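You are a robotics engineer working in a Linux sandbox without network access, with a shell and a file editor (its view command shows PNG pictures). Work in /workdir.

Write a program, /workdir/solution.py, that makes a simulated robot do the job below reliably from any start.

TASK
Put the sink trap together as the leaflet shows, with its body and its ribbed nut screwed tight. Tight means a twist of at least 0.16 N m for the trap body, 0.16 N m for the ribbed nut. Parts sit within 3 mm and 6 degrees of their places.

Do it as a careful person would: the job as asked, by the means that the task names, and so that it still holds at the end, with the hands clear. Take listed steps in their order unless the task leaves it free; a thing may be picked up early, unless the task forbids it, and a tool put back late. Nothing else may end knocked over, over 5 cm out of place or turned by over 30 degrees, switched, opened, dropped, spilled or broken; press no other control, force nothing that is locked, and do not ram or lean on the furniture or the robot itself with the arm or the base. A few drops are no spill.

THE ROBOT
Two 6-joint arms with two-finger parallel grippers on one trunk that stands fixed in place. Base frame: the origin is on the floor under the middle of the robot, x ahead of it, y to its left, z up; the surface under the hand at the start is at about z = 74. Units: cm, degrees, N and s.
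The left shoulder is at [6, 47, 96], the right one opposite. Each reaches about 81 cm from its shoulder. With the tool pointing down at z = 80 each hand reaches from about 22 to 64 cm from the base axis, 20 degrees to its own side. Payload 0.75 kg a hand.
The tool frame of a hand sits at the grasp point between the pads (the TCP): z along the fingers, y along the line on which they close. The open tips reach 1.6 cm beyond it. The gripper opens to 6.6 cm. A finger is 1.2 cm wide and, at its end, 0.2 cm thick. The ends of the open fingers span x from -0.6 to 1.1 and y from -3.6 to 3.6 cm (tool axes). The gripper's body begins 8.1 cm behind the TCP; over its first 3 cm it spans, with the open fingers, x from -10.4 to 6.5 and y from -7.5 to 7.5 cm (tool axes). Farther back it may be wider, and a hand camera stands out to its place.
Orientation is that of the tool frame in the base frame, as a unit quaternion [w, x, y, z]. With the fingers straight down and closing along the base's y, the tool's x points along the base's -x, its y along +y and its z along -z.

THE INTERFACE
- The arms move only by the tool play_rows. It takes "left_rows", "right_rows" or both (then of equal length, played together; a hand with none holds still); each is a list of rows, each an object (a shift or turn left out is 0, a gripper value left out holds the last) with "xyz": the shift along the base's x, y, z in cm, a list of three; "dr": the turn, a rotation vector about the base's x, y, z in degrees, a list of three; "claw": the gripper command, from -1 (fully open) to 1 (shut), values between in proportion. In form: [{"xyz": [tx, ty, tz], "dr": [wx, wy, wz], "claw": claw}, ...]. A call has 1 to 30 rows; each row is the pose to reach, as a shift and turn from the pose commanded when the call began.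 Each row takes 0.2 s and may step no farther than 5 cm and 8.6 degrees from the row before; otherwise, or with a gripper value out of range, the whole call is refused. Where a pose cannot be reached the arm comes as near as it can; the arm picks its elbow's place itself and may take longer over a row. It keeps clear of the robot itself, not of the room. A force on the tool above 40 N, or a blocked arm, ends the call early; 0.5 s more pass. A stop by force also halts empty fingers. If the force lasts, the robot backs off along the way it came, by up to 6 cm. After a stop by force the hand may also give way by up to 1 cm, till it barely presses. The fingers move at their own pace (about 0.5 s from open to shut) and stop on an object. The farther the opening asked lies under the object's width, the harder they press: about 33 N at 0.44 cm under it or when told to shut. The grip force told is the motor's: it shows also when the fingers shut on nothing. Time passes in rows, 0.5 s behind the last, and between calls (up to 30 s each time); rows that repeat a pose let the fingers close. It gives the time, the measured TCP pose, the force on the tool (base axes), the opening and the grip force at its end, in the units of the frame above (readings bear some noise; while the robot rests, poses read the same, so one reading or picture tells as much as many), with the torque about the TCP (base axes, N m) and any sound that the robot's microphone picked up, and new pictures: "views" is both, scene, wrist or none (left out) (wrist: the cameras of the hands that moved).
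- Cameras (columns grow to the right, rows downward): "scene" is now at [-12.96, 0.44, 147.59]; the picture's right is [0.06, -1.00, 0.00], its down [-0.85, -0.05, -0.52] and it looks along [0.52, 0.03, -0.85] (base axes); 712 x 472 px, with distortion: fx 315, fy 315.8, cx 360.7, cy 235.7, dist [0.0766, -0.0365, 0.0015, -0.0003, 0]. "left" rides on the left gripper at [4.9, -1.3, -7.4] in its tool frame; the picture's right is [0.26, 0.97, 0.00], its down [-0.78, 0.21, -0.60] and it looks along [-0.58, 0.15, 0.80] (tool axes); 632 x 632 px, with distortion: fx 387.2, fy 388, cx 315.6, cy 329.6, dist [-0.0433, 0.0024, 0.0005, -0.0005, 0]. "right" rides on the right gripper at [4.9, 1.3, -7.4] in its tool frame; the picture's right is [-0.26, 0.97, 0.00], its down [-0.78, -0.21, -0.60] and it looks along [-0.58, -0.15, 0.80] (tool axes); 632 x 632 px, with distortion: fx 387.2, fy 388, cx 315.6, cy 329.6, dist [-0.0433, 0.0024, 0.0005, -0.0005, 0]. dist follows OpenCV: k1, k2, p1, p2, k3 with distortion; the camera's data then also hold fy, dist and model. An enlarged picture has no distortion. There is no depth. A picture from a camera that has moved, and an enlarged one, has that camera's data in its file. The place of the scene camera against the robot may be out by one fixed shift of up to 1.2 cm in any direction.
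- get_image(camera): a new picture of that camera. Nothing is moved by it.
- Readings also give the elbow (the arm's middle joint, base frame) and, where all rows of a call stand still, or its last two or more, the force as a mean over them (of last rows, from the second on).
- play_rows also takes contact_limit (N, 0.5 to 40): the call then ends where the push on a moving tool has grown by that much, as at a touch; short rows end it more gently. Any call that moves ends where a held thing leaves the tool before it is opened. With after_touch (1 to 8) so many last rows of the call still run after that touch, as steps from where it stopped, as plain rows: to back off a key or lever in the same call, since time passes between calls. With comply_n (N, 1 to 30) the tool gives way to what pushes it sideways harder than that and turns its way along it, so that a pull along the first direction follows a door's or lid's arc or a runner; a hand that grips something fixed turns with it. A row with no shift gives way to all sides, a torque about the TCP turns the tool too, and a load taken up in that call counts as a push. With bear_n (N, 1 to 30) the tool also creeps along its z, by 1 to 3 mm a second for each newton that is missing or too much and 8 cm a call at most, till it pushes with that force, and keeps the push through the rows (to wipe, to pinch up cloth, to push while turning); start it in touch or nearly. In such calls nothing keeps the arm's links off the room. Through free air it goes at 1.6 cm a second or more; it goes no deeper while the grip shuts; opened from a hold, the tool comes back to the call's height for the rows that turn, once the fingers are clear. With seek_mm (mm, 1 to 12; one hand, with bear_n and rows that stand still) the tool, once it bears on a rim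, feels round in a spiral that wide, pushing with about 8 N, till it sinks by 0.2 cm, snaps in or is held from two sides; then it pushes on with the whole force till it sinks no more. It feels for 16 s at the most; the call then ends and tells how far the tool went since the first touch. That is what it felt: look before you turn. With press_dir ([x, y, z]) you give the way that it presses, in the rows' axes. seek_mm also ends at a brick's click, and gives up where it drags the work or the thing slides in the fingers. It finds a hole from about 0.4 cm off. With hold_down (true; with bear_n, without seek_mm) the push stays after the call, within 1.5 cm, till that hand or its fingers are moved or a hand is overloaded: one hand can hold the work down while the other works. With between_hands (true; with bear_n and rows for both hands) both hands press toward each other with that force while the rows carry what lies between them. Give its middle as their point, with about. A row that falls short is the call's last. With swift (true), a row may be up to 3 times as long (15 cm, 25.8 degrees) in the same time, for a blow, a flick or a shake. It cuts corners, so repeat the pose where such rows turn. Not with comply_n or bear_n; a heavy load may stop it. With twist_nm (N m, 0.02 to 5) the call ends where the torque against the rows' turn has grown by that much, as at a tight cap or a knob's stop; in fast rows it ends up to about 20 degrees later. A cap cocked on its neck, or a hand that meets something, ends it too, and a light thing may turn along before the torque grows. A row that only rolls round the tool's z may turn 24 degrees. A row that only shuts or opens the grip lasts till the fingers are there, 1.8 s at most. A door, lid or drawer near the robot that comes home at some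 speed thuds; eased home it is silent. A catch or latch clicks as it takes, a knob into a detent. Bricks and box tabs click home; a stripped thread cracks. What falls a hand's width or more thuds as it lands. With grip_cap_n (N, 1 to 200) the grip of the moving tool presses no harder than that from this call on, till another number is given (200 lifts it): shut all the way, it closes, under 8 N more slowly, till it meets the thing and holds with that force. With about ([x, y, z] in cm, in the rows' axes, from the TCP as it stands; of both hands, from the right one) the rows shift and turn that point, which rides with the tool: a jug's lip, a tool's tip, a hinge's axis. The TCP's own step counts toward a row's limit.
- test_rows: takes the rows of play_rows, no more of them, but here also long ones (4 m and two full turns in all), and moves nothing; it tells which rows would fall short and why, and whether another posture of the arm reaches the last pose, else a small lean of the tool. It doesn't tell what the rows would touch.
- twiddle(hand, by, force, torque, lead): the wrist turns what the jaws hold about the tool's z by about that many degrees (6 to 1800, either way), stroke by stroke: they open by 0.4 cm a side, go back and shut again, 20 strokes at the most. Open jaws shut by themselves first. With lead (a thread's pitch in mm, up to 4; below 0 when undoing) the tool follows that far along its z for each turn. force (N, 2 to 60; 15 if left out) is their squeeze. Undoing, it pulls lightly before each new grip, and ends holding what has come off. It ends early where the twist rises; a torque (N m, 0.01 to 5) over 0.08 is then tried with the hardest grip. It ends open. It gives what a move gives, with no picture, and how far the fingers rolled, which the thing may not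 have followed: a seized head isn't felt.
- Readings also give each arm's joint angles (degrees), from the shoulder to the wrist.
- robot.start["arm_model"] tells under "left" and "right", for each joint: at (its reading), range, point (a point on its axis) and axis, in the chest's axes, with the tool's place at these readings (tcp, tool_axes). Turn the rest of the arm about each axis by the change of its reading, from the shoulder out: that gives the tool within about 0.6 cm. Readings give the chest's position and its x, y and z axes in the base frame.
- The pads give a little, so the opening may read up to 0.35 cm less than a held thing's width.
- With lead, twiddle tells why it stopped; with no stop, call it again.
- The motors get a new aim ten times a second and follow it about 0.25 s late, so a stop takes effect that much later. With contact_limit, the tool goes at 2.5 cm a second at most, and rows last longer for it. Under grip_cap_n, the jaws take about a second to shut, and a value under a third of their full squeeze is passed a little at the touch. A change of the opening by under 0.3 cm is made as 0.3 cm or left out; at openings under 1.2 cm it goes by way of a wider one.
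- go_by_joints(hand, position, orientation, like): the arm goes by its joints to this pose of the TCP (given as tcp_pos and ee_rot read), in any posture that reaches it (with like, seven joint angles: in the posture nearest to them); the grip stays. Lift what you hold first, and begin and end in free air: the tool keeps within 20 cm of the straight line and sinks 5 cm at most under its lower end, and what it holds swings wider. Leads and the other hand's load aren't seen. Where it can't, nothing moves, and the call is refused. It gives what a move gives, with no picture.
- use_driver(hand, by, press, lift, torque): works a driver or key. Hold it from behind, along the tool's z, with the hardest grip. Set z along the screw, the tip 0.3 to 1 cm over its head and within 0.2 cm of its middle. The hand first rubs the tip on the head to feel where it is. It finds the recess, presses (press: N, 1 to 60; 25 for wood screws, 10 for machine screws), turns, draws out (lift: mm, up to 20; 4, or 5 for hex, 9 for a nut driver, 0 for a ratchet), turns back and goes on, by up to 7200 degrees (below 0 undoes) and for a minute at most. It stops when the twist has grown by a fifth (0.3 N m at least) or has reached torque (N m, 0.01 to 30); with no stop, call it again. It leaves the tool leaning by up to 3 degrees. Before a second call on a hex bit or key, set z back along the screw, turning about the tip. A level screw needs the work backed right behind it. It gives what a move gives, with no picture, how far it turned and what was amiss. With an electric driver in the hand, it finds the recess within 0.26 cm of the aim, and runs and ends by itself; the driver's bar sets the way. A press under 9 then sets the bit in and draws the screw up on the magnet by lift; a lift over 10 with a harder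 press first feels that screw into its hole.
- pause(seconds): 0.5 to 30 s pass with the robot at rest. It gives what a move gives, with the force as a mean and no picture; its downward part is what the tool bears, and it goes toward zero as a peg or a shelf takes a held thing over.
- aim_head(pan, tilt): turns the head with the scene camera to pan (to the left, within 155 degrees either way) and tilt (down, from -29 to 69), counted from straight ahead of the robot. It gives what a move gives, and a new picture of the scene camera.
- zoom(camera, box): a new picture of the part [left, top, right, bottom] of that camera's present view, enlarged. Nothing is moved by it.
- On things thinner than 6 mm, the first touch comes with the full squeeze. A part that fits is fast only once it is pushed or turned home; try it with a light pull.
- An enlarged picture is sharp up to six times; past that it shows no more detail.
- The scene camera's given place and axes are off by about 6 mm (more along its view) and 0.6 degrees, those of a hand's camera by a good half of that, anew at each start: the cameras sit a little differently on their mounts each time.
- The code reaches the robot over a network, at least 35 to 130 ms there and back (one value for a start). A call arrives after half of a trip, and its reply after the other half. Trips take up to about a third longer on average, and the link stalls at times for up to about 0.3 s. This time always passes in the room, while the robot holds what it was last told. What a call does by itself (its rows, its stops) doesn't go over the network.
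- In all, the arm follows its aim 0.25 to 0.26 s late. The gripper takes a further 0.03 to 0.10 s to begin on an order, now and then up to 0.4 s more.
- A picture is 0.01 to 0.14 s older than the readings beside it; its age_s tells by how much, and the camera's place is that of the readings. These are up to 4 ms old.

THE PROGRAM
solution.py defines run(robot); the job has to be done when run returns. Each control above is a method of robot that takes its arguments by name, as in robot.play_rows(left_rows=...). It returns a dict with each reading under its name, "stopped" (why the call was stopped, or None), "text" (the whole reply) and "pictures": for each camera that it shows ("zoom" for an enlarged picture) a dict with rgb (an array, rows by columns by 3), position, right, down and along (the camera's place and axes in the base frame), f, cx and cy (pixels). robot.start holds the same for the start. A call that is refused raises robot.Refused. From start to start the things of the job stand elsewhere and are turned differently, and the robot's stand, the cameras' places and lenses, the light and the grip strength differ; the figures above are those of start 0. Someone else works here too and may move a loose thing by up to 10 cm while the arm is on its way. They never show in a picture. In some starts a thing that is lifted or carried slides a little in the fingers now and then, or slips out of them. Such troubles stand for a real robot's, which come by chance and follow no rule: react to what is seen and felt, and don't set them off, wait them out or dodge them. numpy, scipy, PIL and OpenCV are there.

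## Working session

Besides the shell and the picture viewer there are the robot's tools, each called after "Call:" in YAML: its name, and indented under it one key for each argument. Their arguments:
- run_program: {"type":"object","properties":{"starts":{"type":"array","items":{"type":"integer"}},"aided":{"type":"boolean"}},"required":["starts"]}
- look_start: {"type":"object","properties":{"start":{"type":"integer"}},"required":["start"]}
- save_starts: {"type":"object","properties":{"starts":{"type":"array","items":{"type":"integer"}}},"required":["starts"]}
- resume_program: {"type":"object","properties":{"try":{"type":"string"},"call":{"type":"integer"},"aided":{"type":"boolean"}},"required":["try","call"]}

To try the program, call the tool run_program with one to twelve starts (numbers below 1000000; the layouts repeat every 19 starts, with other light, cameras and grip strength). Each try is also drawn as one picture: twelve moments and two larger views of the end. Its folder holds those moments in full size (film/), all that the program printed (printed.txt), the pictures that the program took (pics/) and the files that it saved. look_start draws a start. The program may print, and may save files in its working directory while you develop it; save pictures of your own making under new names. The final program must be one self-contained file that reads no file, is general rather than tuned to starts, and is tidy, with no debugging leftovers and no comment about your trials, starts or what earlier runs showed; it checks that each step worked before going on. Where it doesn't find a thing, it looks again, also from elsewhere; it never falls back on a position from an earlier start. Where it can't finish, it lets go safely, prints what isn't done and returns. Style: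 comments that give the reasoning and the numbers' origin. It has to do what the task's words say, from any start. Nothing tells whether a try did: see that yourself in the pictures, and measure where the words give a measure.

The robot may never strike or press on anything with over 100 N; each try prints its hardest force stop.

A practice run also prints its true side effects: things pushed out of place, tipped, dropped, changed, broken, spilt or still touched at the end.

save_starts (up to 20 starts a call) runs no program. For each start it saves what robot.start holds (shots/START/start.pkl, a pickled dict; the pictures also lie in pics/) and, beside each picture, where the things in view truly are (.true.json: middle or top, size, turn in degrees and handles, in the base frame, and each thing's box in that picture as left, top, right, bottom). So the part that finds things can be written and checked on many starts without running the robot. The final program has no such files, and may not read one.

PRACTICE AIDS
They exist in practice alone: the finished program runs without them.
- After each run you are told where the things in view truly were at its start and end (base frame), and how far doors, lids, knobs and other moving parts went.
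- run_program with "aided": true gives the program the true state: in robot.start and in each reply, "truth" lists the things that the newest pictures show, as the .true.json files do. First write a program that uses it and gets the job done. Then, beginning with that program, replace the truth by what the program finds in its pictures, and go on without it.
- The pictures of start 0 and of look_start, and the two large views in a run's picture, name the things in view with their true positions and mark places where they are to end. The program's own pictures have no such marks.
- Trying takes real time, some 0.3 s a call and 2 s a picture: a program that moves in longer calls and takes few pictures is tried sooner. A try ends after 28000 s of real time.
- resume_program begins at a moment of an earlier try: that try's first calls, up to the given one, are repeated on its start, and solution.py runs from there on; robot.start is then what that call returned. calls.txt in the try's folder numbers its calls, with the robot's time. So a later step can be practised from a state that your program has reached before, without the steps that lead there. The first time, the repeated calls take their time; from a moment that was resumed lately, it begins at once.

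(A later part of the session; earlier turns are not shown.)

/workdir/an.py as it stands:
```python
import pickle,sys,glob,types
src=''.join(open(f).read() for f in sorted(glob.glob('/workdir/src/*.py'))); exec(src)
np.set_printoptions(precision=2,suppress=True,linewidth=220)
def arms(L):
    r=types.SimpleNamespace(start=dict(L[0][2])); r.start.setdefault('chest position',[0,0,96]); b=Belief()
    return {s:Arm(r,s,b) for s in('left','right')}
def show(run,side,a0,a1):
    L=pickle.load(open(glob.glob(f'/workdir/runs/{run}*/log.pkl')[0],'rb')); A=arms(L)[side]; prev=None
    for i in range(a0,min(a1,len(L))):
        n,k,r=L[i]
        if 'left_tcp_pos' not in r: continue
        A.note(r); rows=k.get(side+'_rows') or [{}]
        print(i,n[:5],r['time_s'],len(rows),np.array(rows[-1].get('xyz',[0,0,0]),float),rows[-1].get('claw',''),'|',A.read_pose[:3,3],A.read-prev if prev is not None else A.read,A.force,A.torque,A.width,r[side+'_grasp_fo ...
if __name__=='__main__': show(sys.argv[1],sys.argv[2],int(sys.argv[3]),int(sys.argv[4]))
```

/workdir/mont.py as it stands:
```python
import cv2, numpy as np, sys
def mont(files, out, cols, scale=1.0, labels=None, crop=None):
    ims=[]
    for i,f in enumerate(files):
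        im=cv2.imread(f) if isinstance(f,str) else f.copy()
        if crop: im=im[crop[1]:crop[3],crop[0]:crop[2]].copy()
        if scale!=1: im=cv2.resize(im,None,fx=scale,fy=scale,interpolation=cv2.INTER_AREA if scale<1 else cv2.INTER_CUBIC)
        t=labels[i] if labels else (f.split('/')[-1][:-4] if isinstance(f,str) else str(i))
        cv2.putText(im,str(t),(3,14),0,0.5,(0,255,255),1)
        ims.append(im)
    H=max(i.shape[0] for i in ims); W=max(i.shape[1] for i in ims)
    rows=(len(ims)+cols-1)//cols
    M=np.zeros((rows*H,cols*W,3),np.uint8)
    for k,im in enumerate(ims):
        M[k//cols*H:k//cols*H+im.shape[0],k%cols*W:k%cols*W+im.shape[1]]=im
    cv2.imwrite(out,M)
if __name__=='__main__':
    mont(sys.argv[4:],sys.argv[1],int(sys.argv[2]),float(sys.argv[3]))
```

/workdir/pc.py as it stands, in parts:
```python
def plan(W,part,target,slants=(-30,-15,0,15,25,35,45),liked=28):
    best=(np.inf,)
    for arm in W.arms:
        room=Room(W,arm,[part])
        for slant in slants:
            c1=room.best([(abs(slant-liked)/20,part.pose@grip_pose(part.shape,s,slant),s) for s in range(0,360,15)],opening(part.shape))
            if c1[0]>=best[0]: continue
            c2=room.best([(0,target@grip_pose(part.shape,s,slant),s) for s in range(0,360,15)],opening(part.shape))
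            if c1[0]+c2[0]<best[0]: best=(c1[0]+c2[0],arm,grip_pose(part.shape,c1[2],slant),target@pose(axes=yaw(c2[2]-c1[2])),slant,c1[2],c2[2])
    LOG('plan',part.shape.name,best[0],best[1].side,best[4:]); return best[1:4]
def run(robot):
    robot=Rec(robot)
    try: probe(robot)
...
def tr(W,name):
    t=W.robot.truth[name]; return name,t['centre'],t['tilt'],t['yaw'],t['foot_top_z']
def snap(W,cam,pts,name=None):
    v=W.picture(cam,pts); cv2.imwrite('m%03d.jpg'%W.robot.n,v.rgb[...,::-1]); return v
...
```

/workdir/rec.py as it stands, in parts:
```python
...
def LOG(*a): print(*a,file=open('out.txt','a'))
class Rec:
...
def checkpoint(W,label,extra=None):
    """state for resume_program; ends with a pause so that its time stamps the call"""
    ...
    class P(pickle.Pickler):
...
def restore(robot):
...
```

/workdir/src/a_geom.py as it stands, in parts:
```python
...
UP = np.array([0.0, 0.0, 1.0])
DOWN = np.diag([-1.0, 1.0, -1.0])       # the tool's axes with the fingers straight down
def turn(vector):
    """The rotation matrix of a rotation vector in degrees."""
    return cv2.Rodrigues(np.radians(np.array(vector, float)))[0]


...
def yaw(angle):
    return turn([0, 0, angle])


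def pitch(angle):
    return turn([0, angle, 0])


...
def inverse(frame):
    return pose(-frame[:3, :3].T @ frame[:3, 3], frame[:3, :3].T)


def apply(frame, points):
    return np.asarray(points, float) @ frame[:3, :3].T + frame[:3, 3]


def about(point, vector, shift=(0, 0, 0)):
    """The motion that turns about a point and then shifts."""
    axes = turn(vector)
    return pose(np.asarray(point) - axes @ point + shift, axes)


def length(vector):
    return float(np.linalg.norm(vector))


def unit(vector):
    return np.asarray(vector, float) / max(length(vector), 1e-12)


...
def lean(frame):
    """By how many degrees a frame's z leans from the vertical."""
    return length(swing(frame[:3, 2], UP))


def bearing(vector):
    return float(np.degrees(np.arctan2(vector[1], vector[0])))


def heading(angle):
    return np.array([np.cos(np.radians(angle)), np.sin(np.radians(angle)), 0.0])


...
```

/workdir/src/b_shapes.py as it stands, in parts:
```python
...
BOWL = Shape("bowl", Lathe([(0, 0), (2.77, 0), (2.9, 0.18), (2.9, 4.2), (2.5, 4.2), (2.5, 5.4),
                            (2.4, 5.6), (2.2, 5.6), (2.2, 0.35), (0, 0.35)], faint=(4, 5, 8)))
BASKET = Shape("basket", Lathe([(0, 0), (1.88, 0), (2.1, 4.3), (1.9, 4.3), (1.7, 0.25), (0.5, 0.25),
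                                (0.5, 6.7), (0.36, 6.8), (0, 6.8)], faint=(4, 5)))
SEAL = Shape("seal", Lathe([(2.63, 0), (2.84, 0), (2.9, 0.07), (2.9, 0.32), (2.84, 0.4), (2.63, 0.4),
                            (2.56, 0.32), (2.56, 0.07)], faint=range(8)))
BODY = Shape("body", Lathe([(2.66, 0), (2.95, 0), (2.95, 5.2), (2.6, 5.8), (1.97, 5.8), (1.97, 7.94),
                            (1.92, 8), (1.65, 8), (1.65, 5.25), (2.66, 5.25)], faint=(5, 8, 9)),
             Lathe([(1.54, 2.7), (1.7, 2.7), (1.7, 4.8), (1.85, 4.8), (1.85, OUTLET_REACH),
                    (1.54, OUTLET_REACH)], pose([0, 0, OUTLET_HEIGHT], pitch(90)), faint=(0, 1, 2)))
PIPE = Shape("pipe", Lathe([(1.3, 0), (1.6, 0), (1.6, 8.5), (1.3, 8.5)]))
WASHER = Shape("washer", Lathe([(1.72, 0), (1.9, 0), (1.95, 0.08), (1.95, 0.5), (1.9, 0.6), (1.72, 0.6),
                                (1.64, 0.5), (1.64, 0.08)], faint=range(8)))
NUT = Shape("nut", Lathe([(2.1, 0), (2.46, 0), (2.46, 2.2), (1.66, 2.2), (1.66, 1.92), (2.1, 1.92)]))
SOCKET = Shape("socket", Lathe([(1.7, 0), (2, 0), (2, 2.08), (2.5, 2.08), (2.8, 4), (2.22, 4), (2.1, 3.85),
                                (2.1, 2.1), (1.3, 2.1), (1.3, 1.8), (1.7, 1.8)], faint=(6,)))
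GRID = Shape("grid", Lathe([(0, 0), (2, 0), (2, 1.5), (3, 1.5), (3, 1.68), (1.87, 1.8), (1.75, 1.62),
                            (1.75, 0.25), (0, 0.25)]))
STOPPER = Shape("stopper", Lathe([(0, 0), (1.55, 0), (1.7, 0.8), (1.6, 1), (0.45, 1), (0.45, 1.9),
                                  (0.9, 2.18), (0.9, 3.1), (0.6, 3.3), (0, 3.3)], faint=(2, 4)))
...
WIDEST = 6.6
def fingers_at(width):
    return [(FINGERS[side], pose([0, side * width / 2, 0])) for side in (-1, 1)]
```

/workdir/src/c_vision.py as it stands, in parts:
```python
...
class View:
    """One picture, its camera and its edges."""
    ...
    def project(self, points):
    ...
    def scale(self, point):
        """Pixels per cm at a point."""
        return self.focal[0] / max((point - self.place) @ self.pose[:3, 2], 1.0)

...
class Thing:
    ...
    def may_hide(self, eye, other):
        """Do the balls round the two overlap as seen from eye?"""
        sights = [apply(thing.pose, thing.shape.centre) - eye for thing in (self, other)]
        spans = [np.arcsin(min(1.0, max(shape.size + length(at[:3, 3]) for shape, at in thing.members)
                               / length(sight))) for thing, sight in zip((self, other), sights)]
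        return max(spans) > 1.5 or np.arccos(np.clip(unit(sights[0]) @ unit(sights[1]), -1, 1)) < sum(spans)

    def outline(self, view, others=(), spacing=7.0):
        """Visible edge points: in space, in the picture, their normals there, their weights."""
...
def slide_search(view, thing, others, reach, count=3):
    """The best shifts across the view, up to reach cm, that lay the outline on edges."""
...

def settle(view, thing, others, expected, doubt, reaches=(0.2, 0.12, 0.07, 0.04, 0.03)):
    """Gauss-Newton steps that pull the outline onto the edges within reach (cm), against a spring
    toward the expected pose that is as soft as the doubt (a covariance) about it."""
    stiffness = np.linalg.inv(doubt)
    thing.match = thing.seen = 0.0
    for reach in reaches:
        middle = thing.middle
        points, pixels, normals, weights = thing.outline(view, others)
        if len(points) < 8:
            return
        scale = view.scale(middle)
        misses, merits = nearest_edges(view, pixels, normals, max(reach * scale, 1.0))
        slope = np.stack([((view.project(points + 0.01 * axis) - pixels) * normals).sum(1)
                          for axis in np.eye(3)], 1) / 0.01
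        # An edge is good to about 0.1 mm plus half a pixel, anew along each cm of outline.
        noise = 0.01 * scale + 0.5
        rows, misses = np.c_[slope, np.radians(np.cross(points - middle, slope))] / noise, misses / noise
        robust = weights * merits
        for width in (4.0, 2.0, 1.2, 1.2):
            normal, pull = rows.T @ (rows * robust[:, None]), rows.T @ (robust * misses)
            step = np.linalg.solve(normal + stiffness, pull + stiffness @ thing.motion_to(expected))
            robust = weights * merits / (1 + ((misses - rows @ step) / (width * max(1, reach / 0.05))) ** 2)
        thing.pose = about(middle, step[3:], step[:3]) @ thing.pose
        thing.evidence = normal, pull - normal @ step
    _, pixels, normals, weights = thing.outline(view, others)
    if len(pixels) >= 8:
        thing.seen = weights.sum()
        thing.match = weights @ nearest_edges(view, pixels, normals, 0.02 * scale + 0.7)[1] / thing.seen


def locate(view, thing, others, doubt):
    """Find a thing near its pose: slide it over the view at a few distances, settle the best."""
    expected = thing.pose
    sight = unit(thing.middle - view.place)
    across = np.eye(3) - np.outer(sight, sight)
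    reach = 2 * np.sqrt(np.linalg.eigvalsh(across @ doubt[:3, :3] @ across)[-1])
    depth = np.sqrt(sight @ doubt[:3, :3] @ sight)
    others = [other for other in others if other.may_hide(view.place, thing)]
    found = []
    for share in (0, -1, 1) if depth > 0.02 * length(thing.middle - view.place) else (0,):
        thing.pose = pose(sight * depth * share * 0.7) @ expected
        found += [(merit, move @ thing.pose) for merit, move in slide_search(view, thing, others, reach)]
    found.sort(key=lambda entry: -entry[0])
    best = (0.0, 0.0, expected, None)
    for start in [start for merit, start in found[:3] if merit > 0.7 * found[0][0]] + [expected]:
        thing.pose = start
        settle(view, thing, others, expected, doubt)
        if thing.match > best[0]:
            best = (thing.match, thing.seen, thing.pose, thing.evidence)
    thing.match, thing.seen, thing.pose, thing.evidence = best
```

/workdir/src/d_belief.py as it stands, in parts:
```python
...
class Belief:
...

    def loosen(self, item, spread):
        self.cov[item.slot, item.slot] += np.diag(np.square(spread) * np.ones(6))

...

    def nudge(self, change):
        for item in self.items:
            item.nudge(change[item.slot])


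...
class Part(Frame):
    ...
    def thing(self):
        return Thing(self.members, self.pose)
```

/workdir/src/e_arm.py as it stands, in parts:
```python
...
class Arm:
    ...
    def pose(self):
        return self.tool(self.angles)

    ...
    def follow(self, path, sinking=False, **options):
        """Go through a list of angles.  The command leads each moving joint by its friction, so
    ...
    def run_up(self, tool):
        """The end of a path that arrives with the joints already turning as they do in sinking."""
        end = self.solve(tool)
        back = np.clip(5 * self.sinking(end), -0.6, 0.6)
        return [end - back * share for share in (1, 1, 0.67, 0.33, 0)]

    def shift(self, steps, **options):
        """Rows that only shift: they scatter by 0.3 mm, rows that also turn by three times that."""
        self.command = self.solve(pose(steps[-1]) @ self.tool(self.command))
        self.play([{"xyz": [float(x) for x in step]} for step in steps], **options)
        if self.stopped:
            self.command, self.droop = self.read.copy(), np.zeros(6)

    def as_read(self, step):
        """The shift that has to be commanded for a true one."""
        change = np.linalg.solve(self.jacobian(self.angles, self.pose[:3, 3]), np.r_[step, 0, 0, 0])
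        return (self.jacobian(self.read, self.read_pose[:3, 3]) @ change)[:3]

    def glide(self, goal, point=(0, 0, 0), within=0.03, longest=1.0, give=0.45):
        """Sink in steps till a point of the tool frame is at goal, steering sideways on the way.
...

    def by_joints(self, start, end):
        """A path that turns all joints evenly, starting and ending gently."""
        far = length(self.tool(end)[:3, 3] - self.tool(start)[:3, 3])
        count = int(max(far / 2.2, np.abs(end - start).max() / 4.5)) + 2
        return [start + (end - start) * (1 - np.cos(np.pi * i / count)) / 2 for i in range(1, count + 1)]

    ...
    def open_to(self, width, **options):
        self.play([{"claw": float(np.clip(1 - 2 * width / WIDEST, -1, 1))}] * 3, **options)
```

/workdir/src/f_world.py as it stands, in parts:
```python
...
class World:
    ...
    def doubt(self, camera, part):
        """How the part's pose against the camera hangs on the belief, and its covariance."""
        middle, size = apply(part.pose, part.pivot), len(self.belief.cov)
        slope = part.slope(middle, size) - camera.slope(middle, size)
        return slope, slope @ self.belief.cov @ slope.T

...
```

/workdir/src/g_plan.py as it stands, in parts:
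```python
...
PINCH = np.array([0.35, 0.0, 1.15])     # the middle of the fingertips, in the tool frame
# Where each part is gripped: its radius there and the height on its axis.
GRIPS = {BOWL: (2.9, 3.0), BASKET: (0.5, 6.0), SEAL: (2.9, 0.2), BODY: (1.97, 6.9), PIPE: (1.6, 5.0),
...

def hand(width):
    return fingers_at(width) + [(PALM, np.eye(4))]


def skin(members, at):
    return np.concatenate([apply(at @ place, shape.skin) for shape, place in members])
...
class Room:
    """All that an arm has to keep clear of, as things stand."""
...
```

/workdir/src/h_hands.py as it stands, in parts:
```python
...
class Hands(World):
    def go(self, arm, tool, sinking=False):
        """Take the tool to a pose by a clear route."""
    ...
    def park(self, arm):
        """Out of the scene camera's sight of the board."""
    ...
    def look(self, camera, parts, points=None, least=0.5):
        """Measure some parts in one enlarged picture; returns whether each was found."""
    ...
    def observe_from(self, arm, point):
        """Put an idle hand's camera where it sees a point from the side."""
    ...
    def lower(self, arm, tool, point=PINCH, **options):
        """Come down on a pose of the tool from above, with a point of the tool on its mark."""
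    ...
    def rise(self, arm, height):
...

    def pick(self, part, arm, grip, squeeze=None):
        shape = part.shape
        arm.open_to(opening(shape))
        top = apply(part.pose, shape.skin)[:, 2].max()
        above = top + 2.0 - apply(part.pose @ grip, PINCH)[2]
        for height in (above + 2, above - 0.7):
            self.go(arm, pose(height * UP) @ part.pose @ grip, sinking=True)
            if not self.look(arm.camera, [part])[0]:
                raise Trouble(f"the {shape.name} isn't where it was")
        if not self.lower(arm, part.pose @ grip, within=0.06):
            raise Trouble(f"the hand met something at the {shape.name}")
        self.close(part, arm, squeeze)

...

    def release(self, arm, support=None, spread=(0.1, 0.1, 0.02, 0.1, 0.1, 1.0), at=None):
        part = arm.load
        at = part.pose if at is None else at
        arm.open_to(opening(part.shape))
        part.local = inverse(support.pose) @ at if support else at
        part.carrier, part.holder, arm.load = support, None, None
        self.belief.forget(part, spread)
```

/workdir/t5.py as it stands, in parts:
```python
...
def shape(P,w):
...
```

Call:
resume_program:
  try: "runs/019_start19"
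  call: 85
  aided: true

```text
start 19: the program ran to its end; ended at 297 s after 78 calls; force stops 0; side effects: bt washer is still touched; picture: runs/021_start19/film.png
truly, at the start (base frame, cm): dirt basket middle [37.0, 23.5, 78.2], turned -110.0 degrees; trap seal middle [29.5, 11.5, 75.8], turned -90.0 degrees; inlet pipe middle [50.6, 2.9, 79.0], turned 33.0 degrees; pipe washer middle [29.5, -18.5, 75.9], turned -90.0 degrees; waste socket middle [49.8, -4.6, 76.8], turned 69.0 degrees; waste grid middle [39.1, -20.7, 75.7], turned 122.0 degrees; waste stopper middle [40.8, -41.9, 76.4], turned 60.0 degrees; trap body middle [37.2, 7.7, 77.4], turned -85.0 degrees; ribbed nut middle [48.6, -31.0, 75.9], turned 177.0 degrees; trap bowl middle [42.0, -3.5, 77.6], turned -90.0 degrees; prep board middle [38.0, -3.5, 74.8], turned -90.0 degrees; leaflet middle [67.9, 5.2, 87.3], turned -92.0 degrees
truly, at the end (base frame, cm): dirt basket middle [33.9, -1.0, 78.6], turned -78.0 degrees; trap seal middle [29.5, 11.4, 75.8], turned -92.0 degrees; inlet pipe middle [50.6, 2.9, 79.0], turned 33.0 degrees; pipe washer middle [29.4, -17.9, 77.7], turned -107.0 degrees; waste socket middle [49.8, -4.6, 76.8], turned 70.0 degrees; waste grid middle [39.1, -20.7, 75.7], turned 122.0 degrees; trap body middle [37.2, 7.6, 77.5], turned -85.0 degrees; ribbed nut middle [48.6, -31.0, 75.9], turned 177.0 degrees; trap bowl middle [33.9, -1.0, 77.6], turned -60.0 degrees; prep board middle [38.0, -3.5, 74.8], turned -90.0 degrees; leaflet middle [67.9, 5.2, 87.3], turned -92.0 degrees
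```

```bash
cd /workdir; cat > last.sh <<'E'
#!/bin/bash
# last.sh [cols scale] : log of the newest run + montage of its m*.jpg
d=$(ls -d /workdir/runs/* | tail -1); cd $d; echo $d; cut -c1-${W:-190} out.txt | tail -${N:-70}
python3 /workdir/mont.py /workdir/v/m1.png ${1:-5} ${2:-0.5} $(ls m*.jpg | tail -${3:-20})
E
chmod +x last.sh; ./last.sh
```

```text
/workdir/runs/021_start19
   m 89 left seal + 0.97/1 [ 0.01  0.02 -0.  ] rot 0.0 lean 0.0 [29.41 11.58 75.6 ]
   m 91 left seal + 0.96/1 [0. 0. 0.] rot 0.0 lean 0.0 [29.41 11.58 75.6 ]
   glide 97 False 21,3,-182(0|4) 35,2,-96(0|4) 31,2,-53(0|4) 17,-0,-23(20|11) 9,2,-20(38|15) 7,2,-19(57|20) END 4,3,-19 slack 0.10
width 0.23 33.3 ('seal', [29.4, 11.3, 76.1], 9, -91.0, [75.4, 76.8])
   m 100 left seal + 0.95/8 [ 0.04 -0.    0.21] rot 7.3 lean 7.5 [29.5  11.19 77.65]
up None 0.23 32.5 ('seal', [29.6, 11.1, 77.8], 8, -91.0, [77.2, 78.5]) [29.5  11.19 77.65]
   m 102 left seal + 0.96/2 [ 0.01 -0.01 -0.02] rot 0.5 lean 7.2 [29.39 11.29 77.59]
wait 0.23 33.1 ('seal', [29.5, 11.2, 77.7], 7, -91.0, [77.1, 78.4]) [29.39 11.29 77.59]
   glide 104 True 22,5,-19(1|6) END 17,6,-1 slack 0.10
('seal', [29.5, 11.5, 75.8], 0, -91.0, [75.6, 76.0])
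   m 110 left seal + 0.98/4 [-0.14  0.05  0.  ] rot 0.0 lean 0.0 [29.36 11.55 75.6 ]
   m 112 left seal + 0.97/0 [-0.    0.01  0.  ] rot 0.0 lean 0.0 [29.36 11.55 75.6 ]
   glide 118 False 11,10,-159(1|3) 19,-4,-97(4|4) 20,-8,-61(0|4) -2,4,-25(23|6) -11,4,-23(44|8) -21,7,-21(67|11) END -37,3,-23 slack 0.09
width 0.17 33.4 ('seal', [29.3, 11.3, 76.1], 11, -92.0, [75.3, 76.9])
   m 121 left seal + 0.65/3 [ 0.06 -0.04 -0.17] rot 3.3 lean 3.2 [29.32 11.35 77.22]
up None 0.17 33.1 ('seal', [29.4, 11.3, 77.7], 8, -92.0, [77.0, 78.4]) [29.32 11.35 77.22]
   m 123 left seal + 0.62/6 [-0.01 -0.01 -0.02] rot 0.1 lean 3.4 [29.36 11.2  77.29]
wait 0.17 33.0 ('seal', [29.4, 11.2, 77.7], 7, -92.0, [77.1, 78.4]) [29.36 11.2  77.29]
   glide 125 True -2,14,-20(1|4) END 1,9,-1 slack 0.09
('seal', [29.5, 11.4, 75.8], 0, -92.0, [75.6, 76.0])
   m 132 right washer + 0.94/1 [-0. -0.  0.] rot 0.0 lean 0.0 [ 29.5  -18.56  75.6 ]
   m 134 right washer + 0.92/1 [-0.  0. -0.] rot 0.0 lean 0.0 [ 29.49 -18.56  75.6 ]
   glide 138 True 19,2,-184(0|4) 27,-1,-101(0|4) 35,-2,-46(6|4) 9,-2,-27(3|4) END 5,-3,1 slack 0.09
width 3.6 3.61 0.0 ('washer', [29.7, -18.3, 75.9], 0, -92.0, [75.6, 76.2])
   m 141 right washer + 0.60/36 [ 0.15  0.18 -0.76] rot 0.8 lean 0.8 [ 29.59 -18.24  76.59]
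up None 3.62 0.1 ('washer', [29.7, -18.3, 76.4], 0, -94.0, [76.1, 76.7]) [ 29.59 -18.24  76.59]
   m 143 right washer - 0.39/0 [0. 0. 0.] rot 0.0 lean 0.8 [ 29.64 -18.22  76.61]
wait 3.6 0.0 ('washer', [29.7, -18.3, 75.9], 0, -94.0, [75.6, 76.2]) [ 29.64 -18.22  76.61]
   glide 146 True -0,6,-13(12|3) -1,6,-12(16|7) END -8,1,-5 slack 0.09
('washer', [29.3, -18.2, 75.9], 0, -103.0, [75.6, 76.2])
   m 152 right washer + 0.94/1 [0.   0.04 0.  ] rot 0.0 lean 0.0 [ 29.3  -18.16  75.6 ]
   m 154 right washer + 0.90/0 [-0. -0. -0.] rot 0.0 lean 0.0 [ 29.3  -18.17  75.6 ]
   glide 158 True 11,-2,-171(2|4) 9,-4,-107(0|4) 7,-5,-60(5|4) 12,-4,-40(0|4) END 6,-1,-5 slack 0.09
width 0.29 33.3 ('washer', [29.3, -18.0, 76.0], 3, -107.0, [75.5, 76.4])
   m 161 right washer + 0.92/1 [-0.02  0.04  0.  ] rot 3.0 lean 3.0 [ 29.36 -17.94  77.34]
up None 0.29 33.4 ('washer', [29.4, -17.9, 77.7], 3, -107.0, [77.3, 78.1]) [ 29.36 -17.94  77.34]
   m 163 right washer + 0.91/5 [-0.01 -0.01 -0.02] rot 0.5 lean 2.6 [ 29.35 -17.94  77.35]
wait 0.29 33.0 ('washer', [29.4, -17.9, 77.7], 3, -107.0, [77.3, 78.1]) [ 29.35 -17.94  77.35]
```

View /workdir/v/m1.png

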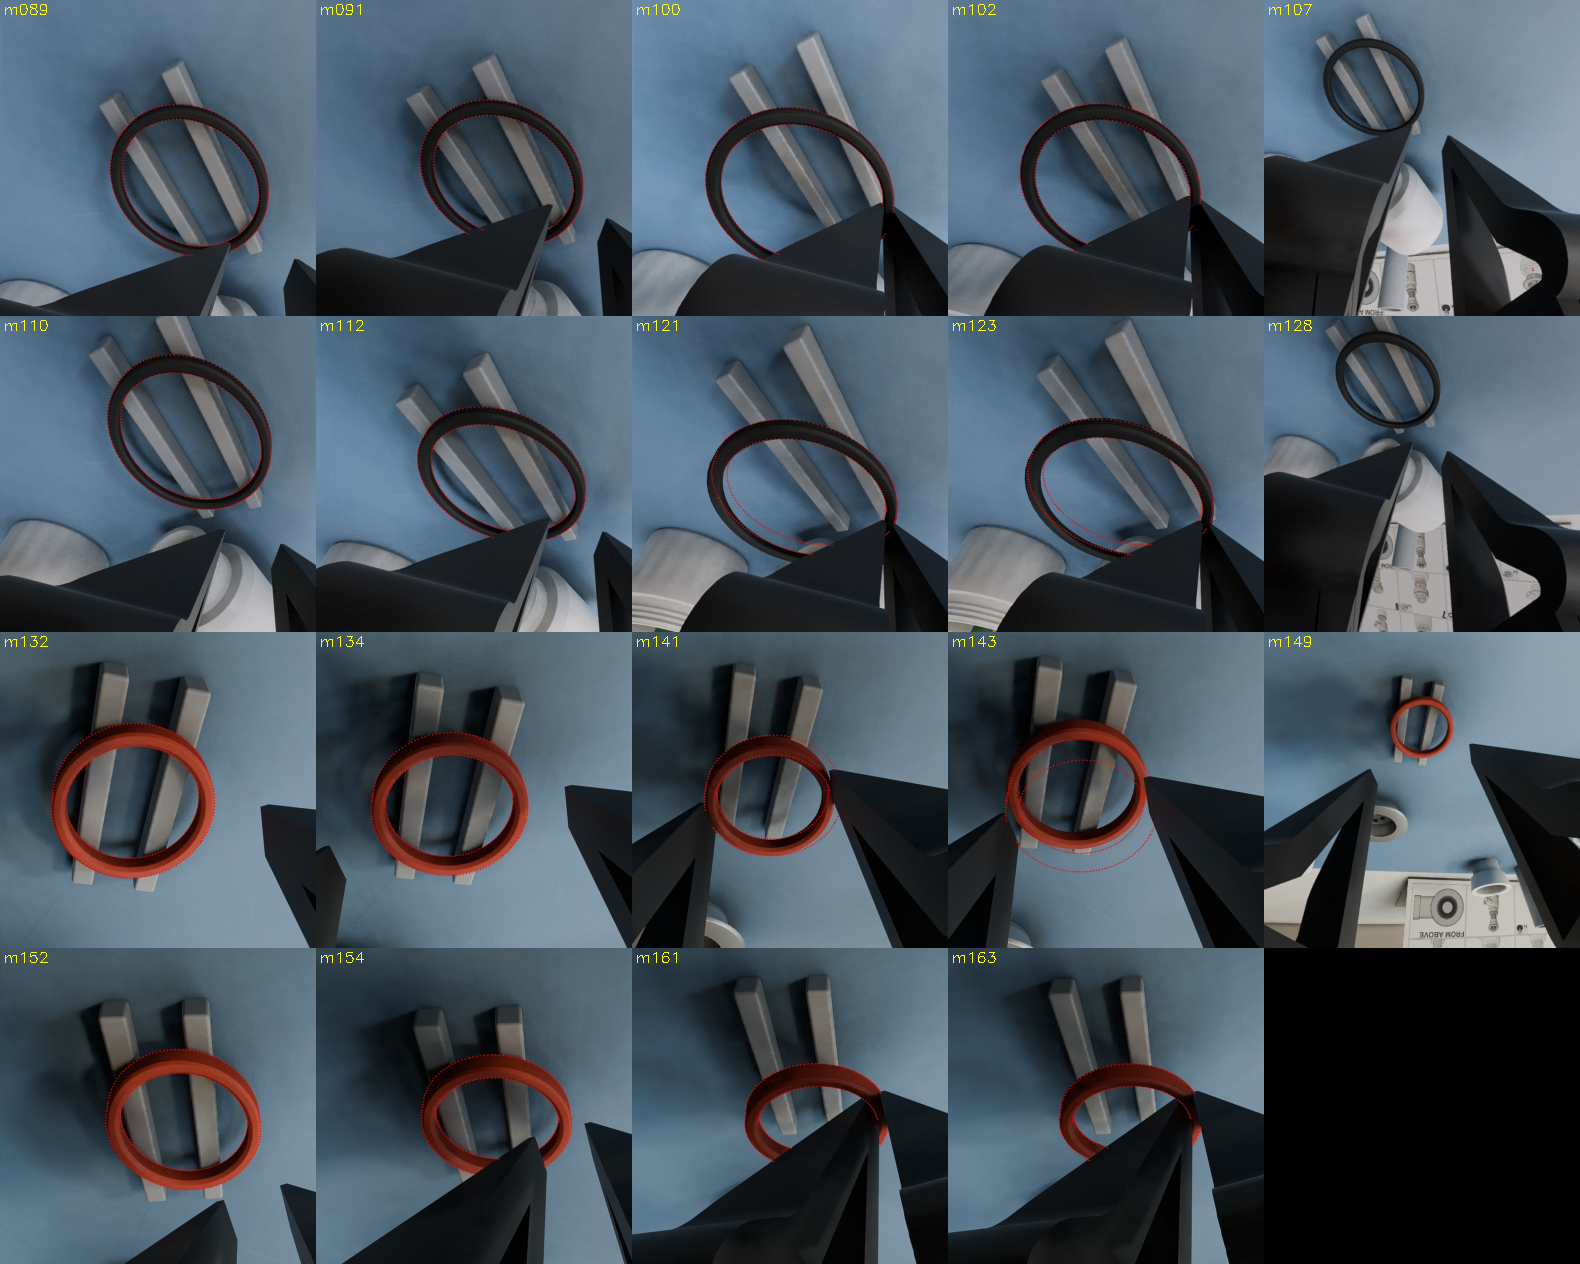

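```bash
cd /workdir
python3 - <<'E'
s=open('src/c_vision.py').read()
s=s.replace('''def settle(view''','''def outline_slope(view, middle, points, pixels, normals):
    """By how many pixels each point of an outline moves outward with a shift and a turn."""
    slope = np.stack([((view.project(points + 0.01 * axis) - pixels) * normals).sum(1)
                      for axis in np.eye(3)], 1) / 0.01
    return np.c_[slope, np.radians(np.cross(points - middle, slope))]


def settle(view''')
a=s.index('        slope = np.stack([((view.project(points + 0.01 * axis)',s.index('def settle')); b=s.index('        # An edge is good')
s=s[:a]+s[b:]
s=s.replace('''        rows, misses = np.c_[slope, np.radians(np.cross(points - middle, slope))] / noise, misses / noise
''','''        rows, misses = outline_slope(view, middle, points, pixels, normals) / noise, misses / noise
''')
a=s.index('def locate')
s=s[:a]+'''def locate(view, thing, others, doubt):
    """Find a thing near its pose: slide a few likely outlines over the view, settle the best."""
    expected, middle = thing.pose, thing.middle
    sight = unit(middle - view.place)
    across = np.eye(3) - np.outer(sight, sight)
    reach = 2 * np.sqrt(np.linalg.eigvalsh(across @ doubt[:3, :3] @ across)[-1])
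    others = [other for other in others if other.may_hide(view.place, thing)]
    points, pixels, normals, _ = thing.outline(view, others)
    if len(points) < 8:
        return
    # The ways in which the doubt changes the outline's form by more than 0.6 mm are tried out.
    rows = outline_slope(view, middle, points, pixels, normals)
    rows = (rows - normals @ np.linalg.lstsq(normals, rows, rcond=None)[0]) / view.scale(middle)
    root = np.linalg.cholesky(doubt)
    sizes, ways = np.linalg.eigh(root.T @ rows.T @ rows @ root / len(rows))
    found = []
    for motion in [np.zeros(6)] + [share * root @ way for size, way in zip(sizes, ways.T)
                                   if size > 0.06 ** 2 for share in (-0.8, 0.8)]:
        thing.pose = about(middle, motion[3:], motion[:3]) @ expected
        found += [(merit, move @ thing.pose) for merit, move in slide_search(view, thing, others, reach)]
    found.sort(key=lambda entry: -entry[0])
    best = (0.0, 0.0, expected, None)
    for start in [start for merit, start in found[:4] if merit > 0.7 * found[0][0]] + [expected]:
        thing.pose = start
        settle(view, thing, others, expected, doubt)
        if thing.match > best[0]:
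            best = (thing.match, thing.seen, thing.pose, thing.evidence)
    thing.match, thing.seen, thing.pose, thing.evidence = best
'''
open('src/c_vision.py','w').write(s)

s=open('src/d_belief.py').read()
a=s.index('    def loosen'); b=s.index('    def nudge(self, change):\n        for item')
s=s[:a]+'''    def loosen(self, item, spread, hinge=None):
        """Add doubt; that of a frame's turn is about the hinge, a point in its carrier's frame."""
        root = np.diag(spread * np.ones(6))
        if hinge is not None:
            root[:3, 3:] = np.radians(np.cross(root[3:, 3:], apply(item.local, item.pivot) - hinge)).T
        self.cov[item.slot, item.slot] += root @ root.T

    def forget(self, item, spread, hinge=None):
        self.cov[item.slot] = self.cov[:, item.slot] = 0
        self.loosen(item, spread, hinge)

'''+s[b:]
open('src/d_belief.py','w').write(s)

s=open('src/e_arm.py').read()
s=s.replace('''    def by_joints(''','''    def sidestep(self, goal, point):
        """Shift on the level till a point of the tool frame is at goal, or just past it."""
        way = unit((goal - apply(self.pose, point)) * [1, 1, 0])
        for _ in range(6):
            miss = (goal - apply(self.pose, point)) @ way
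            if miss < 0.04:
                break
            step, nudge = self.as_read(0.8 * miss * way), self.slack * way
            self.shift([0.5 * step + nudge, step + nudge, step + nudge, step])

    def by_joints(''')
open('src/e_arm.py','w').write(s)

s=open('src/g_plan.py').read()
a=s.index('# Where each part is gripped'); b=s.index('def hand(width)')
s=s[:a]+'''# Where each part is gripped: its width there and the height on its axis.
GRIPS = {BOWL: (5.8, 3.0), BASKET: (1.0, 6.0), SEAL: (0.34, 0.4), BODY: (3.94, 6.9), PIPE: (3.2, 5.0),
         WASHER: (0.31, 0.48), NUT: (4.92, 1.3), SOCKET: (5.44, 3.5), GRID: (6.0, 1.6), STOPPER: (1.8, 2.6)}
# The rubber rings squash and slide out of a grip across them, so they are pinched by the wall,
# at this radius, with the fingertips level with their underside.
WALLS = {SEAL: 2.73, WASHER: 1.8}


class Trouble(Exception):
    """A step didn't work out."""


def grip_pose(shape, side, slant, wall=1):
    """The tool in a part's frame, slant degrees off its axis, with the fingers closing across it."""
    axes = yaw(side) @ pitch(-slant) @ DOWN
    return pose(GRIPS[shape][1] * UP + wall * WALLS.get(shape, 0) * axes[:, 1] - axes @ PINCH, axes)


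def opening(shape):
    return min(GRIPS[shape][0] + (1.0 if shape in WALLS else 1.6), WIDEST)


'''+s[b:]
open('src/g_plan.py','w').write(s)

s=open('src/h_hands.py').read()
s=s.replace('def pick(self, part, arm, grip, squeeze=None):','def pick(self, part, arm, grip):')
a=s.index('        if not self.lower(arm, part.pose'); b=s.index('    def release(')
s=s[:a]+'''        tool = part.pose @ grip
        self.lower(arm, tool, within=0.06)
        if length(apply(arm.pose, PINCH) - apply(tool, PINCH)) > 0.45:
            raise Trouble(f"the hand met something at the {shape.name}")
        self.close(part, arm)

    def close(self, part, arm):
        arm.open_to(0.0)
        # The fingers centre the part, and a ring's far side tips up by some 5 degrees.
        local = inverse(arm.pose) @ part.pose
        aside = apply(local, GRIPS[part.shape][1] * UP)[1]
        local[1, 3] += np.sign(aside) * WALLS.get(part.shape, 0) - aside
        spread = [0.15, 0.05, 0.15, 1.5, 2.5, 1.5]
        if part.shape in WALLS:
            local, spread = about(PINCH, [-5 * np.sign(aside), 0, 0]) @ local, [0.15, 0.05, 0.1, 4, 3, 3]
        part.local, part.carrier, part.holder, arm.load = local, arm, arm, part
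        self.belief.forget(part, spread, PINCH)

'''+s[b:]
open('src/h_hands.py','w').write(s)

s=open('pc.py').read()
a=s.index('def plan'); b=s.index('def run')
s=s[:a]+'''def plan(W,part,target,slants=(-30,-15,0,15,25,35,45),liked=28):
    best=(np.inf,); sh=part.shape
    for arm in W.arms:
        room=Room(W,arm,[part])
        for slant in slants:
          for wall in ((1,-1) if sh in WALLS else (1,)):
            c1=room.best([(abs(slant-liked)/20,part.pose@grip_pose(sh,s,slant,wall),s) for s in range(0,360,15)],opening(sh))
            if c1[0]>=best[0]: continue
            c2=Room(W,arm,[p for p in W.parts.values() if p.fitted or p is part]).best([(0,target@grip_pose(sh,s,slant,wall),s) for s in range(0,360,15)],opening(sh))
            if c1[0]+c2[0]<best[0]: best=(c1[0]+c2[0],arm,grip_pose(sh,c1[2],slant,wall),target@pose(axes=yaw(c2[2]-c1[2])),slant,c1[2],c2[2],wall)
    LOG('plan',part.shape.name,best[0],best[1].side,best[4:]); return best[1:4]
'''+s[b:]+'''
def hooked(W,arm,support,top,tube,inner,tilt=8,over=.15):
    """tool pose + far point (tool frame) + pull direction"""
    ring=arm.load; out=heading(bearing(apply(support.pose,top*UP)-arm.shoulder)); ac=np.cross(UP,out)
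    near=apply(inverse(ring.local),PINCH)*[1,1,0]; near=unit(near)
    way=ac*np.sign(ac@(ring.want[:3,:3]@near))
    axes=turn(-tilt*np.cross(UP,way))@yaw(bearing(way)-bearing(near))
    far=apply(ring.local,-inner*near)
    T=pose(axes=axes)@inverse(ring.local)
    tips=skin(fingers_at(arm.width),T); C=apply(support.pose,top*UP)
    sh=C-tube*way-apply(T,far); sh[2]=C[2]+over-tips[:,2].min()
    return pose(sh)@T,far,way
def hook(W,arm,support,top,tube,inner,pull=.08,side=0,tilt=8):
    ring=arm.load
    T,far,way=hooked(W,arm,support,top,tube,inner,tilt); W.go(arm,pose(2*UP-.3*way)@T,sinking=True)
    if arm.other.parked: W.observe_from(arm.other,apply(support.pose,top*UP))
    pts=apply(support.pose,[(x,y,top+z) for x in(-3.5,3.5) for y in(-3.5,3.5) for z in(-5,3)])
    W.look(arm.camera,[ring,support],pts); W.look(arm.other.camera,[ring,support],pts)
    T,far,way=hooked(W,arm,support,top,tube,inner,tilt); T=pose(side*np.cross(UP,way))@T
    arm.follow(arm.run_up(pose(1.3*UP-.3*way)@T),sinking=True)
    arm.glide(apply(T,far)-.3*way+.05*UP,far,within=.08)
    W.look(arm.other.camera,[ring,support],pts)
    arm.sidestep(apply(T,far)+pull*way,far)
    W.look(arm.other.camera,[ring,support],pts); W.look(arm.camera,[ring,support],pts)
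    rel=apply(ring.pose,inverse(ring.local)[:3,:3]@far+inverse(ring.local)[:3,3])-apply(support.pose,top*UP)
    LOG('hooked: far edge along',rel@way+tube,'side',rel@np.cross(UP,way),'z',rel[2],'lean',lean(ring.pose),tr(W,ring.shape.name),tr(W,support.shape.name))
    W.release(arm,support); snap(W,arm.other.camera,pts); W.rise(arm,3); snap(W,arm.other.camera,pts); snap(W,arm.camera,pts)
    LOG(tr(W,ring.shape.name),tr(W,support.shape.name))
'''
open('pc.py','w').write(s)
E
cat > p4.py <<'E'
def probe(robot):
    W,label,_=restore(robot); P=W.parts; part=P[SEAL]; bowl=P[BOWL]; bowl.fitted=P[BASKET].fitted=True
    if label=='basket':
        arm,grip,part.want=plan(W,part,bowl.pose@pose(5.7*UP),slants=(0,10,20),liked=8)
        W.pick(part,arm,grip); LOG('width',arm.width); W.rise(arm,1.5); W.look(arm.camera,[part])
        checkpoint(W,'seal held')
    arm=part.holder
    hook(W,arm,bowl,5.6,2.5,2.56)
    part.local=pose(4.2*UP); W.belief.forget(part,[.05,.05,.1,2,2,2]); W.look(arm.other.camera,[part,bowl]); part.fitted=True
    W.park(arm.other); checkpoint(W,'seal')
E
python3 build.py rec.py pc.py p4.py
```

```text
1300 lines
```

Call:
resume_program:
  try: "runs/019_start19"
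  call: 85
  aided: true

```text
start 19: the program ran to its end; ended at 214 s after 36 calls; force stops 0; side effects: none; picture: runs/022_start19/film.png
truly, at the start (base frame, cm): dirt basket middle [37.0, 23.5, 78.2], turned -110.0 degrees; trap seal middle [29.5, 11.5, 75.8], turned -90.0 degrees; inlet pipe middle [50.6, 2.9, 79.0], turned 33.0 degrees; pipe washer middle [29.5, -18.5, 75.9], turned -90.0 degrees; waste socket middle [49.8, -4.6, 76.8], turned 69.0 degrees; waste grid middle [39.1, -20.7, 75.7], turned 122.0 degrees; waste stopper middle [40.8, -41.9, 76.4], turned 60.0 degrees; trap body middle [37.2, 7.7, 77.4], turned -85.0 degrees; ribbed nut middle [48.6, -31.0, 75.9], turned 177.0 degrees; trap bowl middle [42.0, -3.5, 77.6], turned -90.0 degrees; prep board middle [38.0, -3.5, 74.8], turned -90.0 degrees; leaflet middle [67.9, 5.2, 87.3], turned -92.0 degrees
truly, at the end (base frame, cm): dirt basket middle [33.9, -0.9, 78.6], turned -77.0 degrees; trap seal middle [34.1, -1.0, 79.2], turned 119.0 degrees; pipe washer middle [29.5, -18.5, 75.9], turned -90.0 degrees; waste socket middle [49.8, -4.6, 76.8], turned 69.0 degrees; waste grid middle [39.1, -20.7, 75.7], turned 122.0 degrees; waste stopper middle [40.8, -41.9, 76.4], turned 60.0 degrees; trap body middle [37.2, 7.7, 77.4], turned -85.0 degrees; ribbed nut middle [48.6, -31.0, 75.9], turned 177.0 degrees; trap bowl middle [34.0, -1.0, 77.6], turned -59.0 degrees; prep board middle [38.0, -3.5, 74.8], turned -90.0 degrees; leaflet middle [67.9, 5.2, 87.3], turned -92.0 degrees
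```

```bash
cd /workdir; ./last.sh 4 0.6 12
```

```text
/workdir/runs/022_start19
plan seal 2.906488214591987 left (10, 90, 255, 1)
   m 90 left seal + 0.94/2 [-0.01  0.01  0.  ] rot 0.0 lean 0.0 [29.39 11.57 75.6 ]
   m 92 left seal + 0.85/1 [ 0. -0.  0.] rot 0.0 lean 0.0 [29.39 11.57 75.6 ]
   glide 95 True 18,1,-124(0|3) 32,1,-71(0|3) 22,3,-33(0|3) END 6,3,-3 slack 0.10
width 0.3
   m 98 left seal + 0.85/35 [-0.28  0.12  0.06] rot 1.6 lean 4.6 [29.29 11.34 77.76]
== checkpoint seal held t 180.3 n 99
   m 103 left seal - 0.82/318 [0. 0. 0.] rot 0.0 lean 5.6 [33.69 -0.94 81.69]
   m 103 left bowl + 0.72/1 [-0.01  0.   -0.  ] rot 0.0 lean 0.1 [33.99 -0.96 74.79]
   m 104 right seal + 0.91/15 [-0.03  0.02  0.07] rot 1.4 lean 7.0 [33.68 -0.92 81.77]
   m 104 right bowl - 0.82/57 [0. 0. 0.] rot 0.0 lean 0.0 [33.98 -0.96 74.79]
   glide 108 True -4,-3,-115(0|3) -3,-6,-64(7|4) 4,-3,-45(0|3) END 8,-5,-5 slack 0.10
   m 109 right seal + 0.91/5 [-0.01  0.   -0.  ] rot 0.3 lean 8.0 [33.75 -1.   80.46]
   m 109 right bowl - 0.81/66 [0. 0. 0.] rot 0.0 lean 0.0 [33.98 -0.96 74.79]
   m 112 right seal + 0.88/14 [-0.   -0.    0.01] rot 0.1 lean 8.2 [34.05 -0.82 80.31]
   m 112 right bowl - 0.81/96 [0. 0. 0.] rot 0.0 lean 0.0 [33.97 -0.96 74.79]
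   m 113 left seal - 0.90/281 [0. 0. 0.] rot 0.0 lean 8.2 [34.05 -0.82 80.31]
   m 113 left bowl + 0.77/8 [0.   0.01 0.  ] rot 0.0 lean 0.1 [33.97 -0.96 74.79]
hooked: far edge along 0.057726854211555434 side 0.08052432516977337 z -0.4346437754954593 lean 8.133900308364817 ('seal', [33.7, -0.9, 80.5], 9, 119.0, [79.8, 81.1]) ('bowl', [34.0, -1.0, 7
('seal', [34.1, -1.0, 79.2], 0, 119.0, [79.0, 79.4]) ('bowl', [34.0, -1.0, 77.6], 0, -59.0, [74.8, 80.4])
   m 119 right seal + 0.81/30 [ 0.21 -0.09  0.18] rot 0.7 lean 0.8 [34.19 -1.05 79.17]
   m 119 right bowl - 0.85/96 [0. 0. 0.] rot 0.0 lean 0.1 [33.98 -0.96 74.79]
== checkpoint seal t 213.7 n 121
```

View /workdir/v/m1.png

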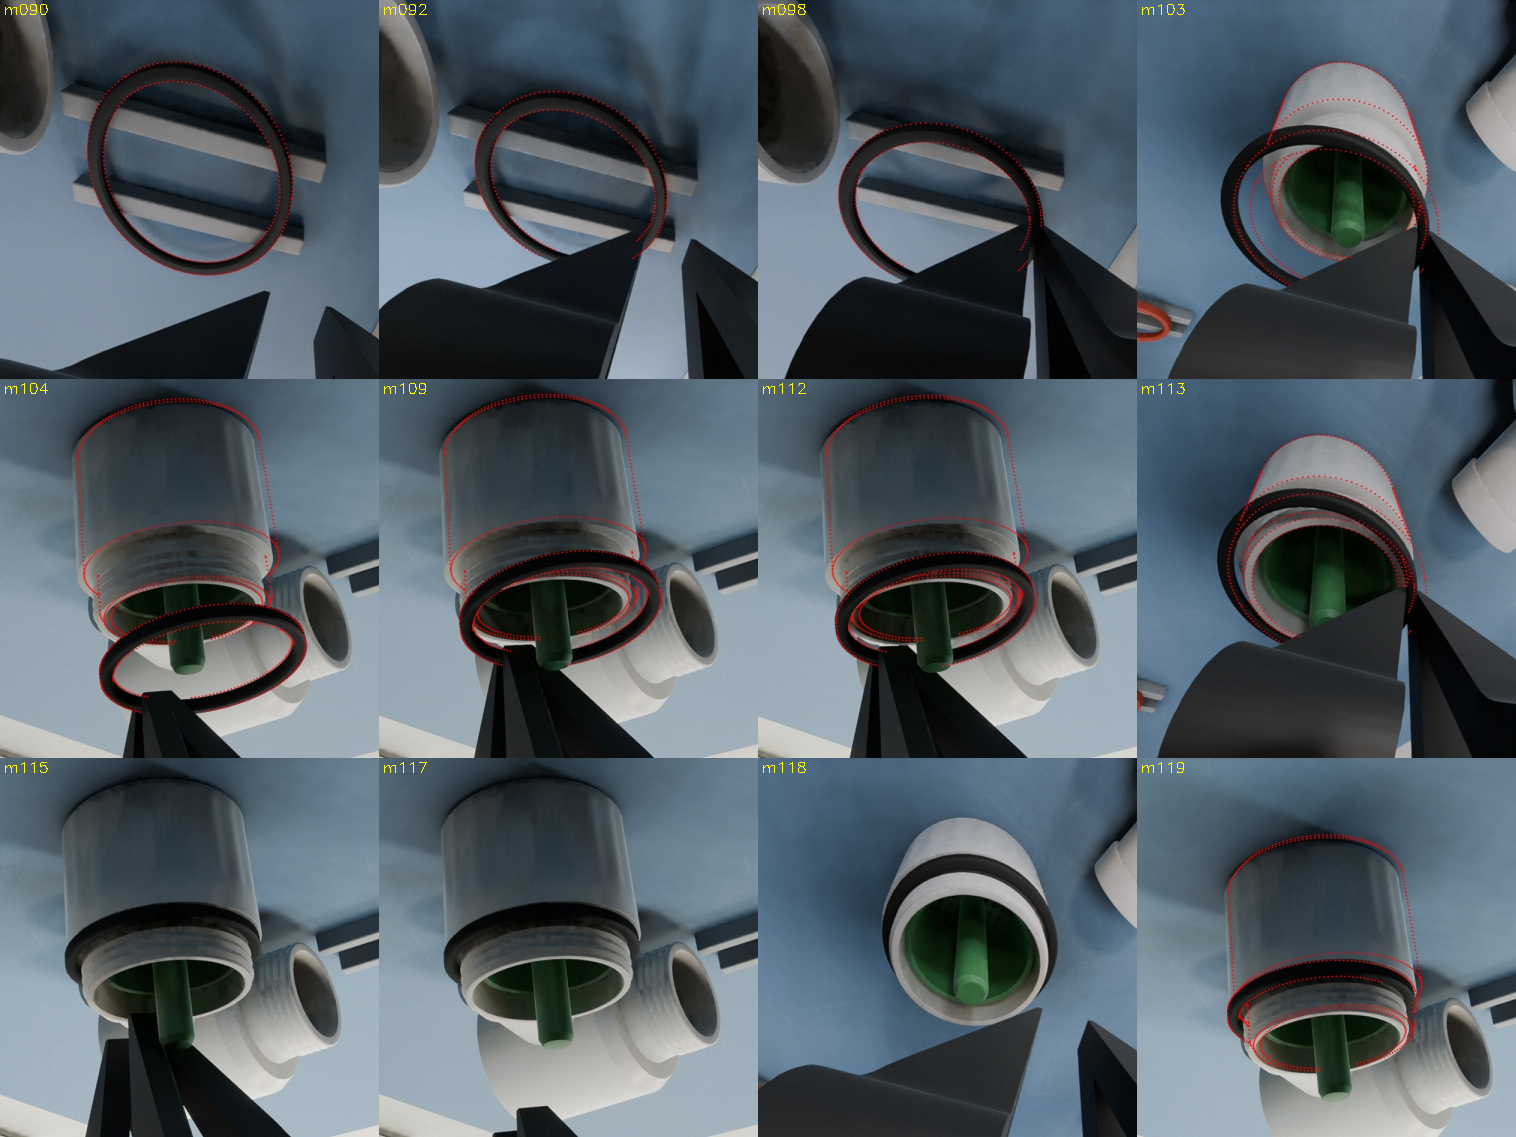

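```bash
cd /workdir; cat >> an.py <<'E'
import json,os
def views(run):
    """(call no, camera, View) of each picture of a run"""
    d=glob.glob(f'/workdir/runs/{run}*')[0]; L=pickle.load(open(d+'/log.pkl','rb')); fs=sorted(glob.glob(d+'/pics/*.json')); out=[]; last=L[0][2]
    js=[(f,json.load(open(f))) for f in fs]
    for i,(n,k,r) in enumerate(L):
        if 'left_tcp_pos' in r: last=r
        for c,p in r['pictures'].items():
            for f,j in js:
                if np.allclose(j['position'],p['position']) and abs(j['cx']-p['cx'])<.01 and j.get('age_s')==p.get('age_s') and f.endswith(c+'.json'):
                    out.append((i,k.get('camera',c),dict(p,file=f[:-4]+'png'),last)); break
    return out
def load(p): return View(dict(p,rgb=cv2.imread(p['file'])[...,::-1]))
def rewarp(v,f=700,size=700):
    K=np.array([[v.focal[0],0,v.centre[0]],[0,v.focal[1],v.centre[1]],[0,0,1]]); N=np.array([[f,0,size/2],[0,f,size/2],[0,0,1]])
    return cv2.warpPerspective(v.rgb[...,::-1],N@np.linalg.inv(K),(size,size))
E
sed -i "s/^if __name__=='__main__': show.*$//" an.py; echo "if __name__=='__main__': show(sys.argv[1],sys.argv[2],int(sys.argv[3]),int(sys.argv[4]))" >> an.py
python3 - <<'E'
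from an import *
from mont import mont
V=views('022'); ims=[];lab=[]
for i,c,p,last in V:
    if c=='left' and i>5:
        print(i,c,p['f'],p['cx'],p['cy'],p['along'],last['left_gripper_width']); ims.append(rewarp(load(p),600)); lab.append(i+85)
mont(ims[1:4],'v/m1.png',3,.75,lab[1:4])
E
```

```text
7 left 531.5 461.5 482.4 [-0.16  0.71 -0.69] 1.34
13 left 509.4 442.2 462.5 [-0.15  0.71 -0.69] 0.31
18 left 521.9 453.2 473.8 [ 0.57 -0.5  -0.66] 0.3
28 left 501.8 434.6 438.0 [ 0.58 -0.47 -0.66] 0.3
33 left 586.1 486.7 530.2 [ 0.58 -0.47 -0.66] 1.3
```

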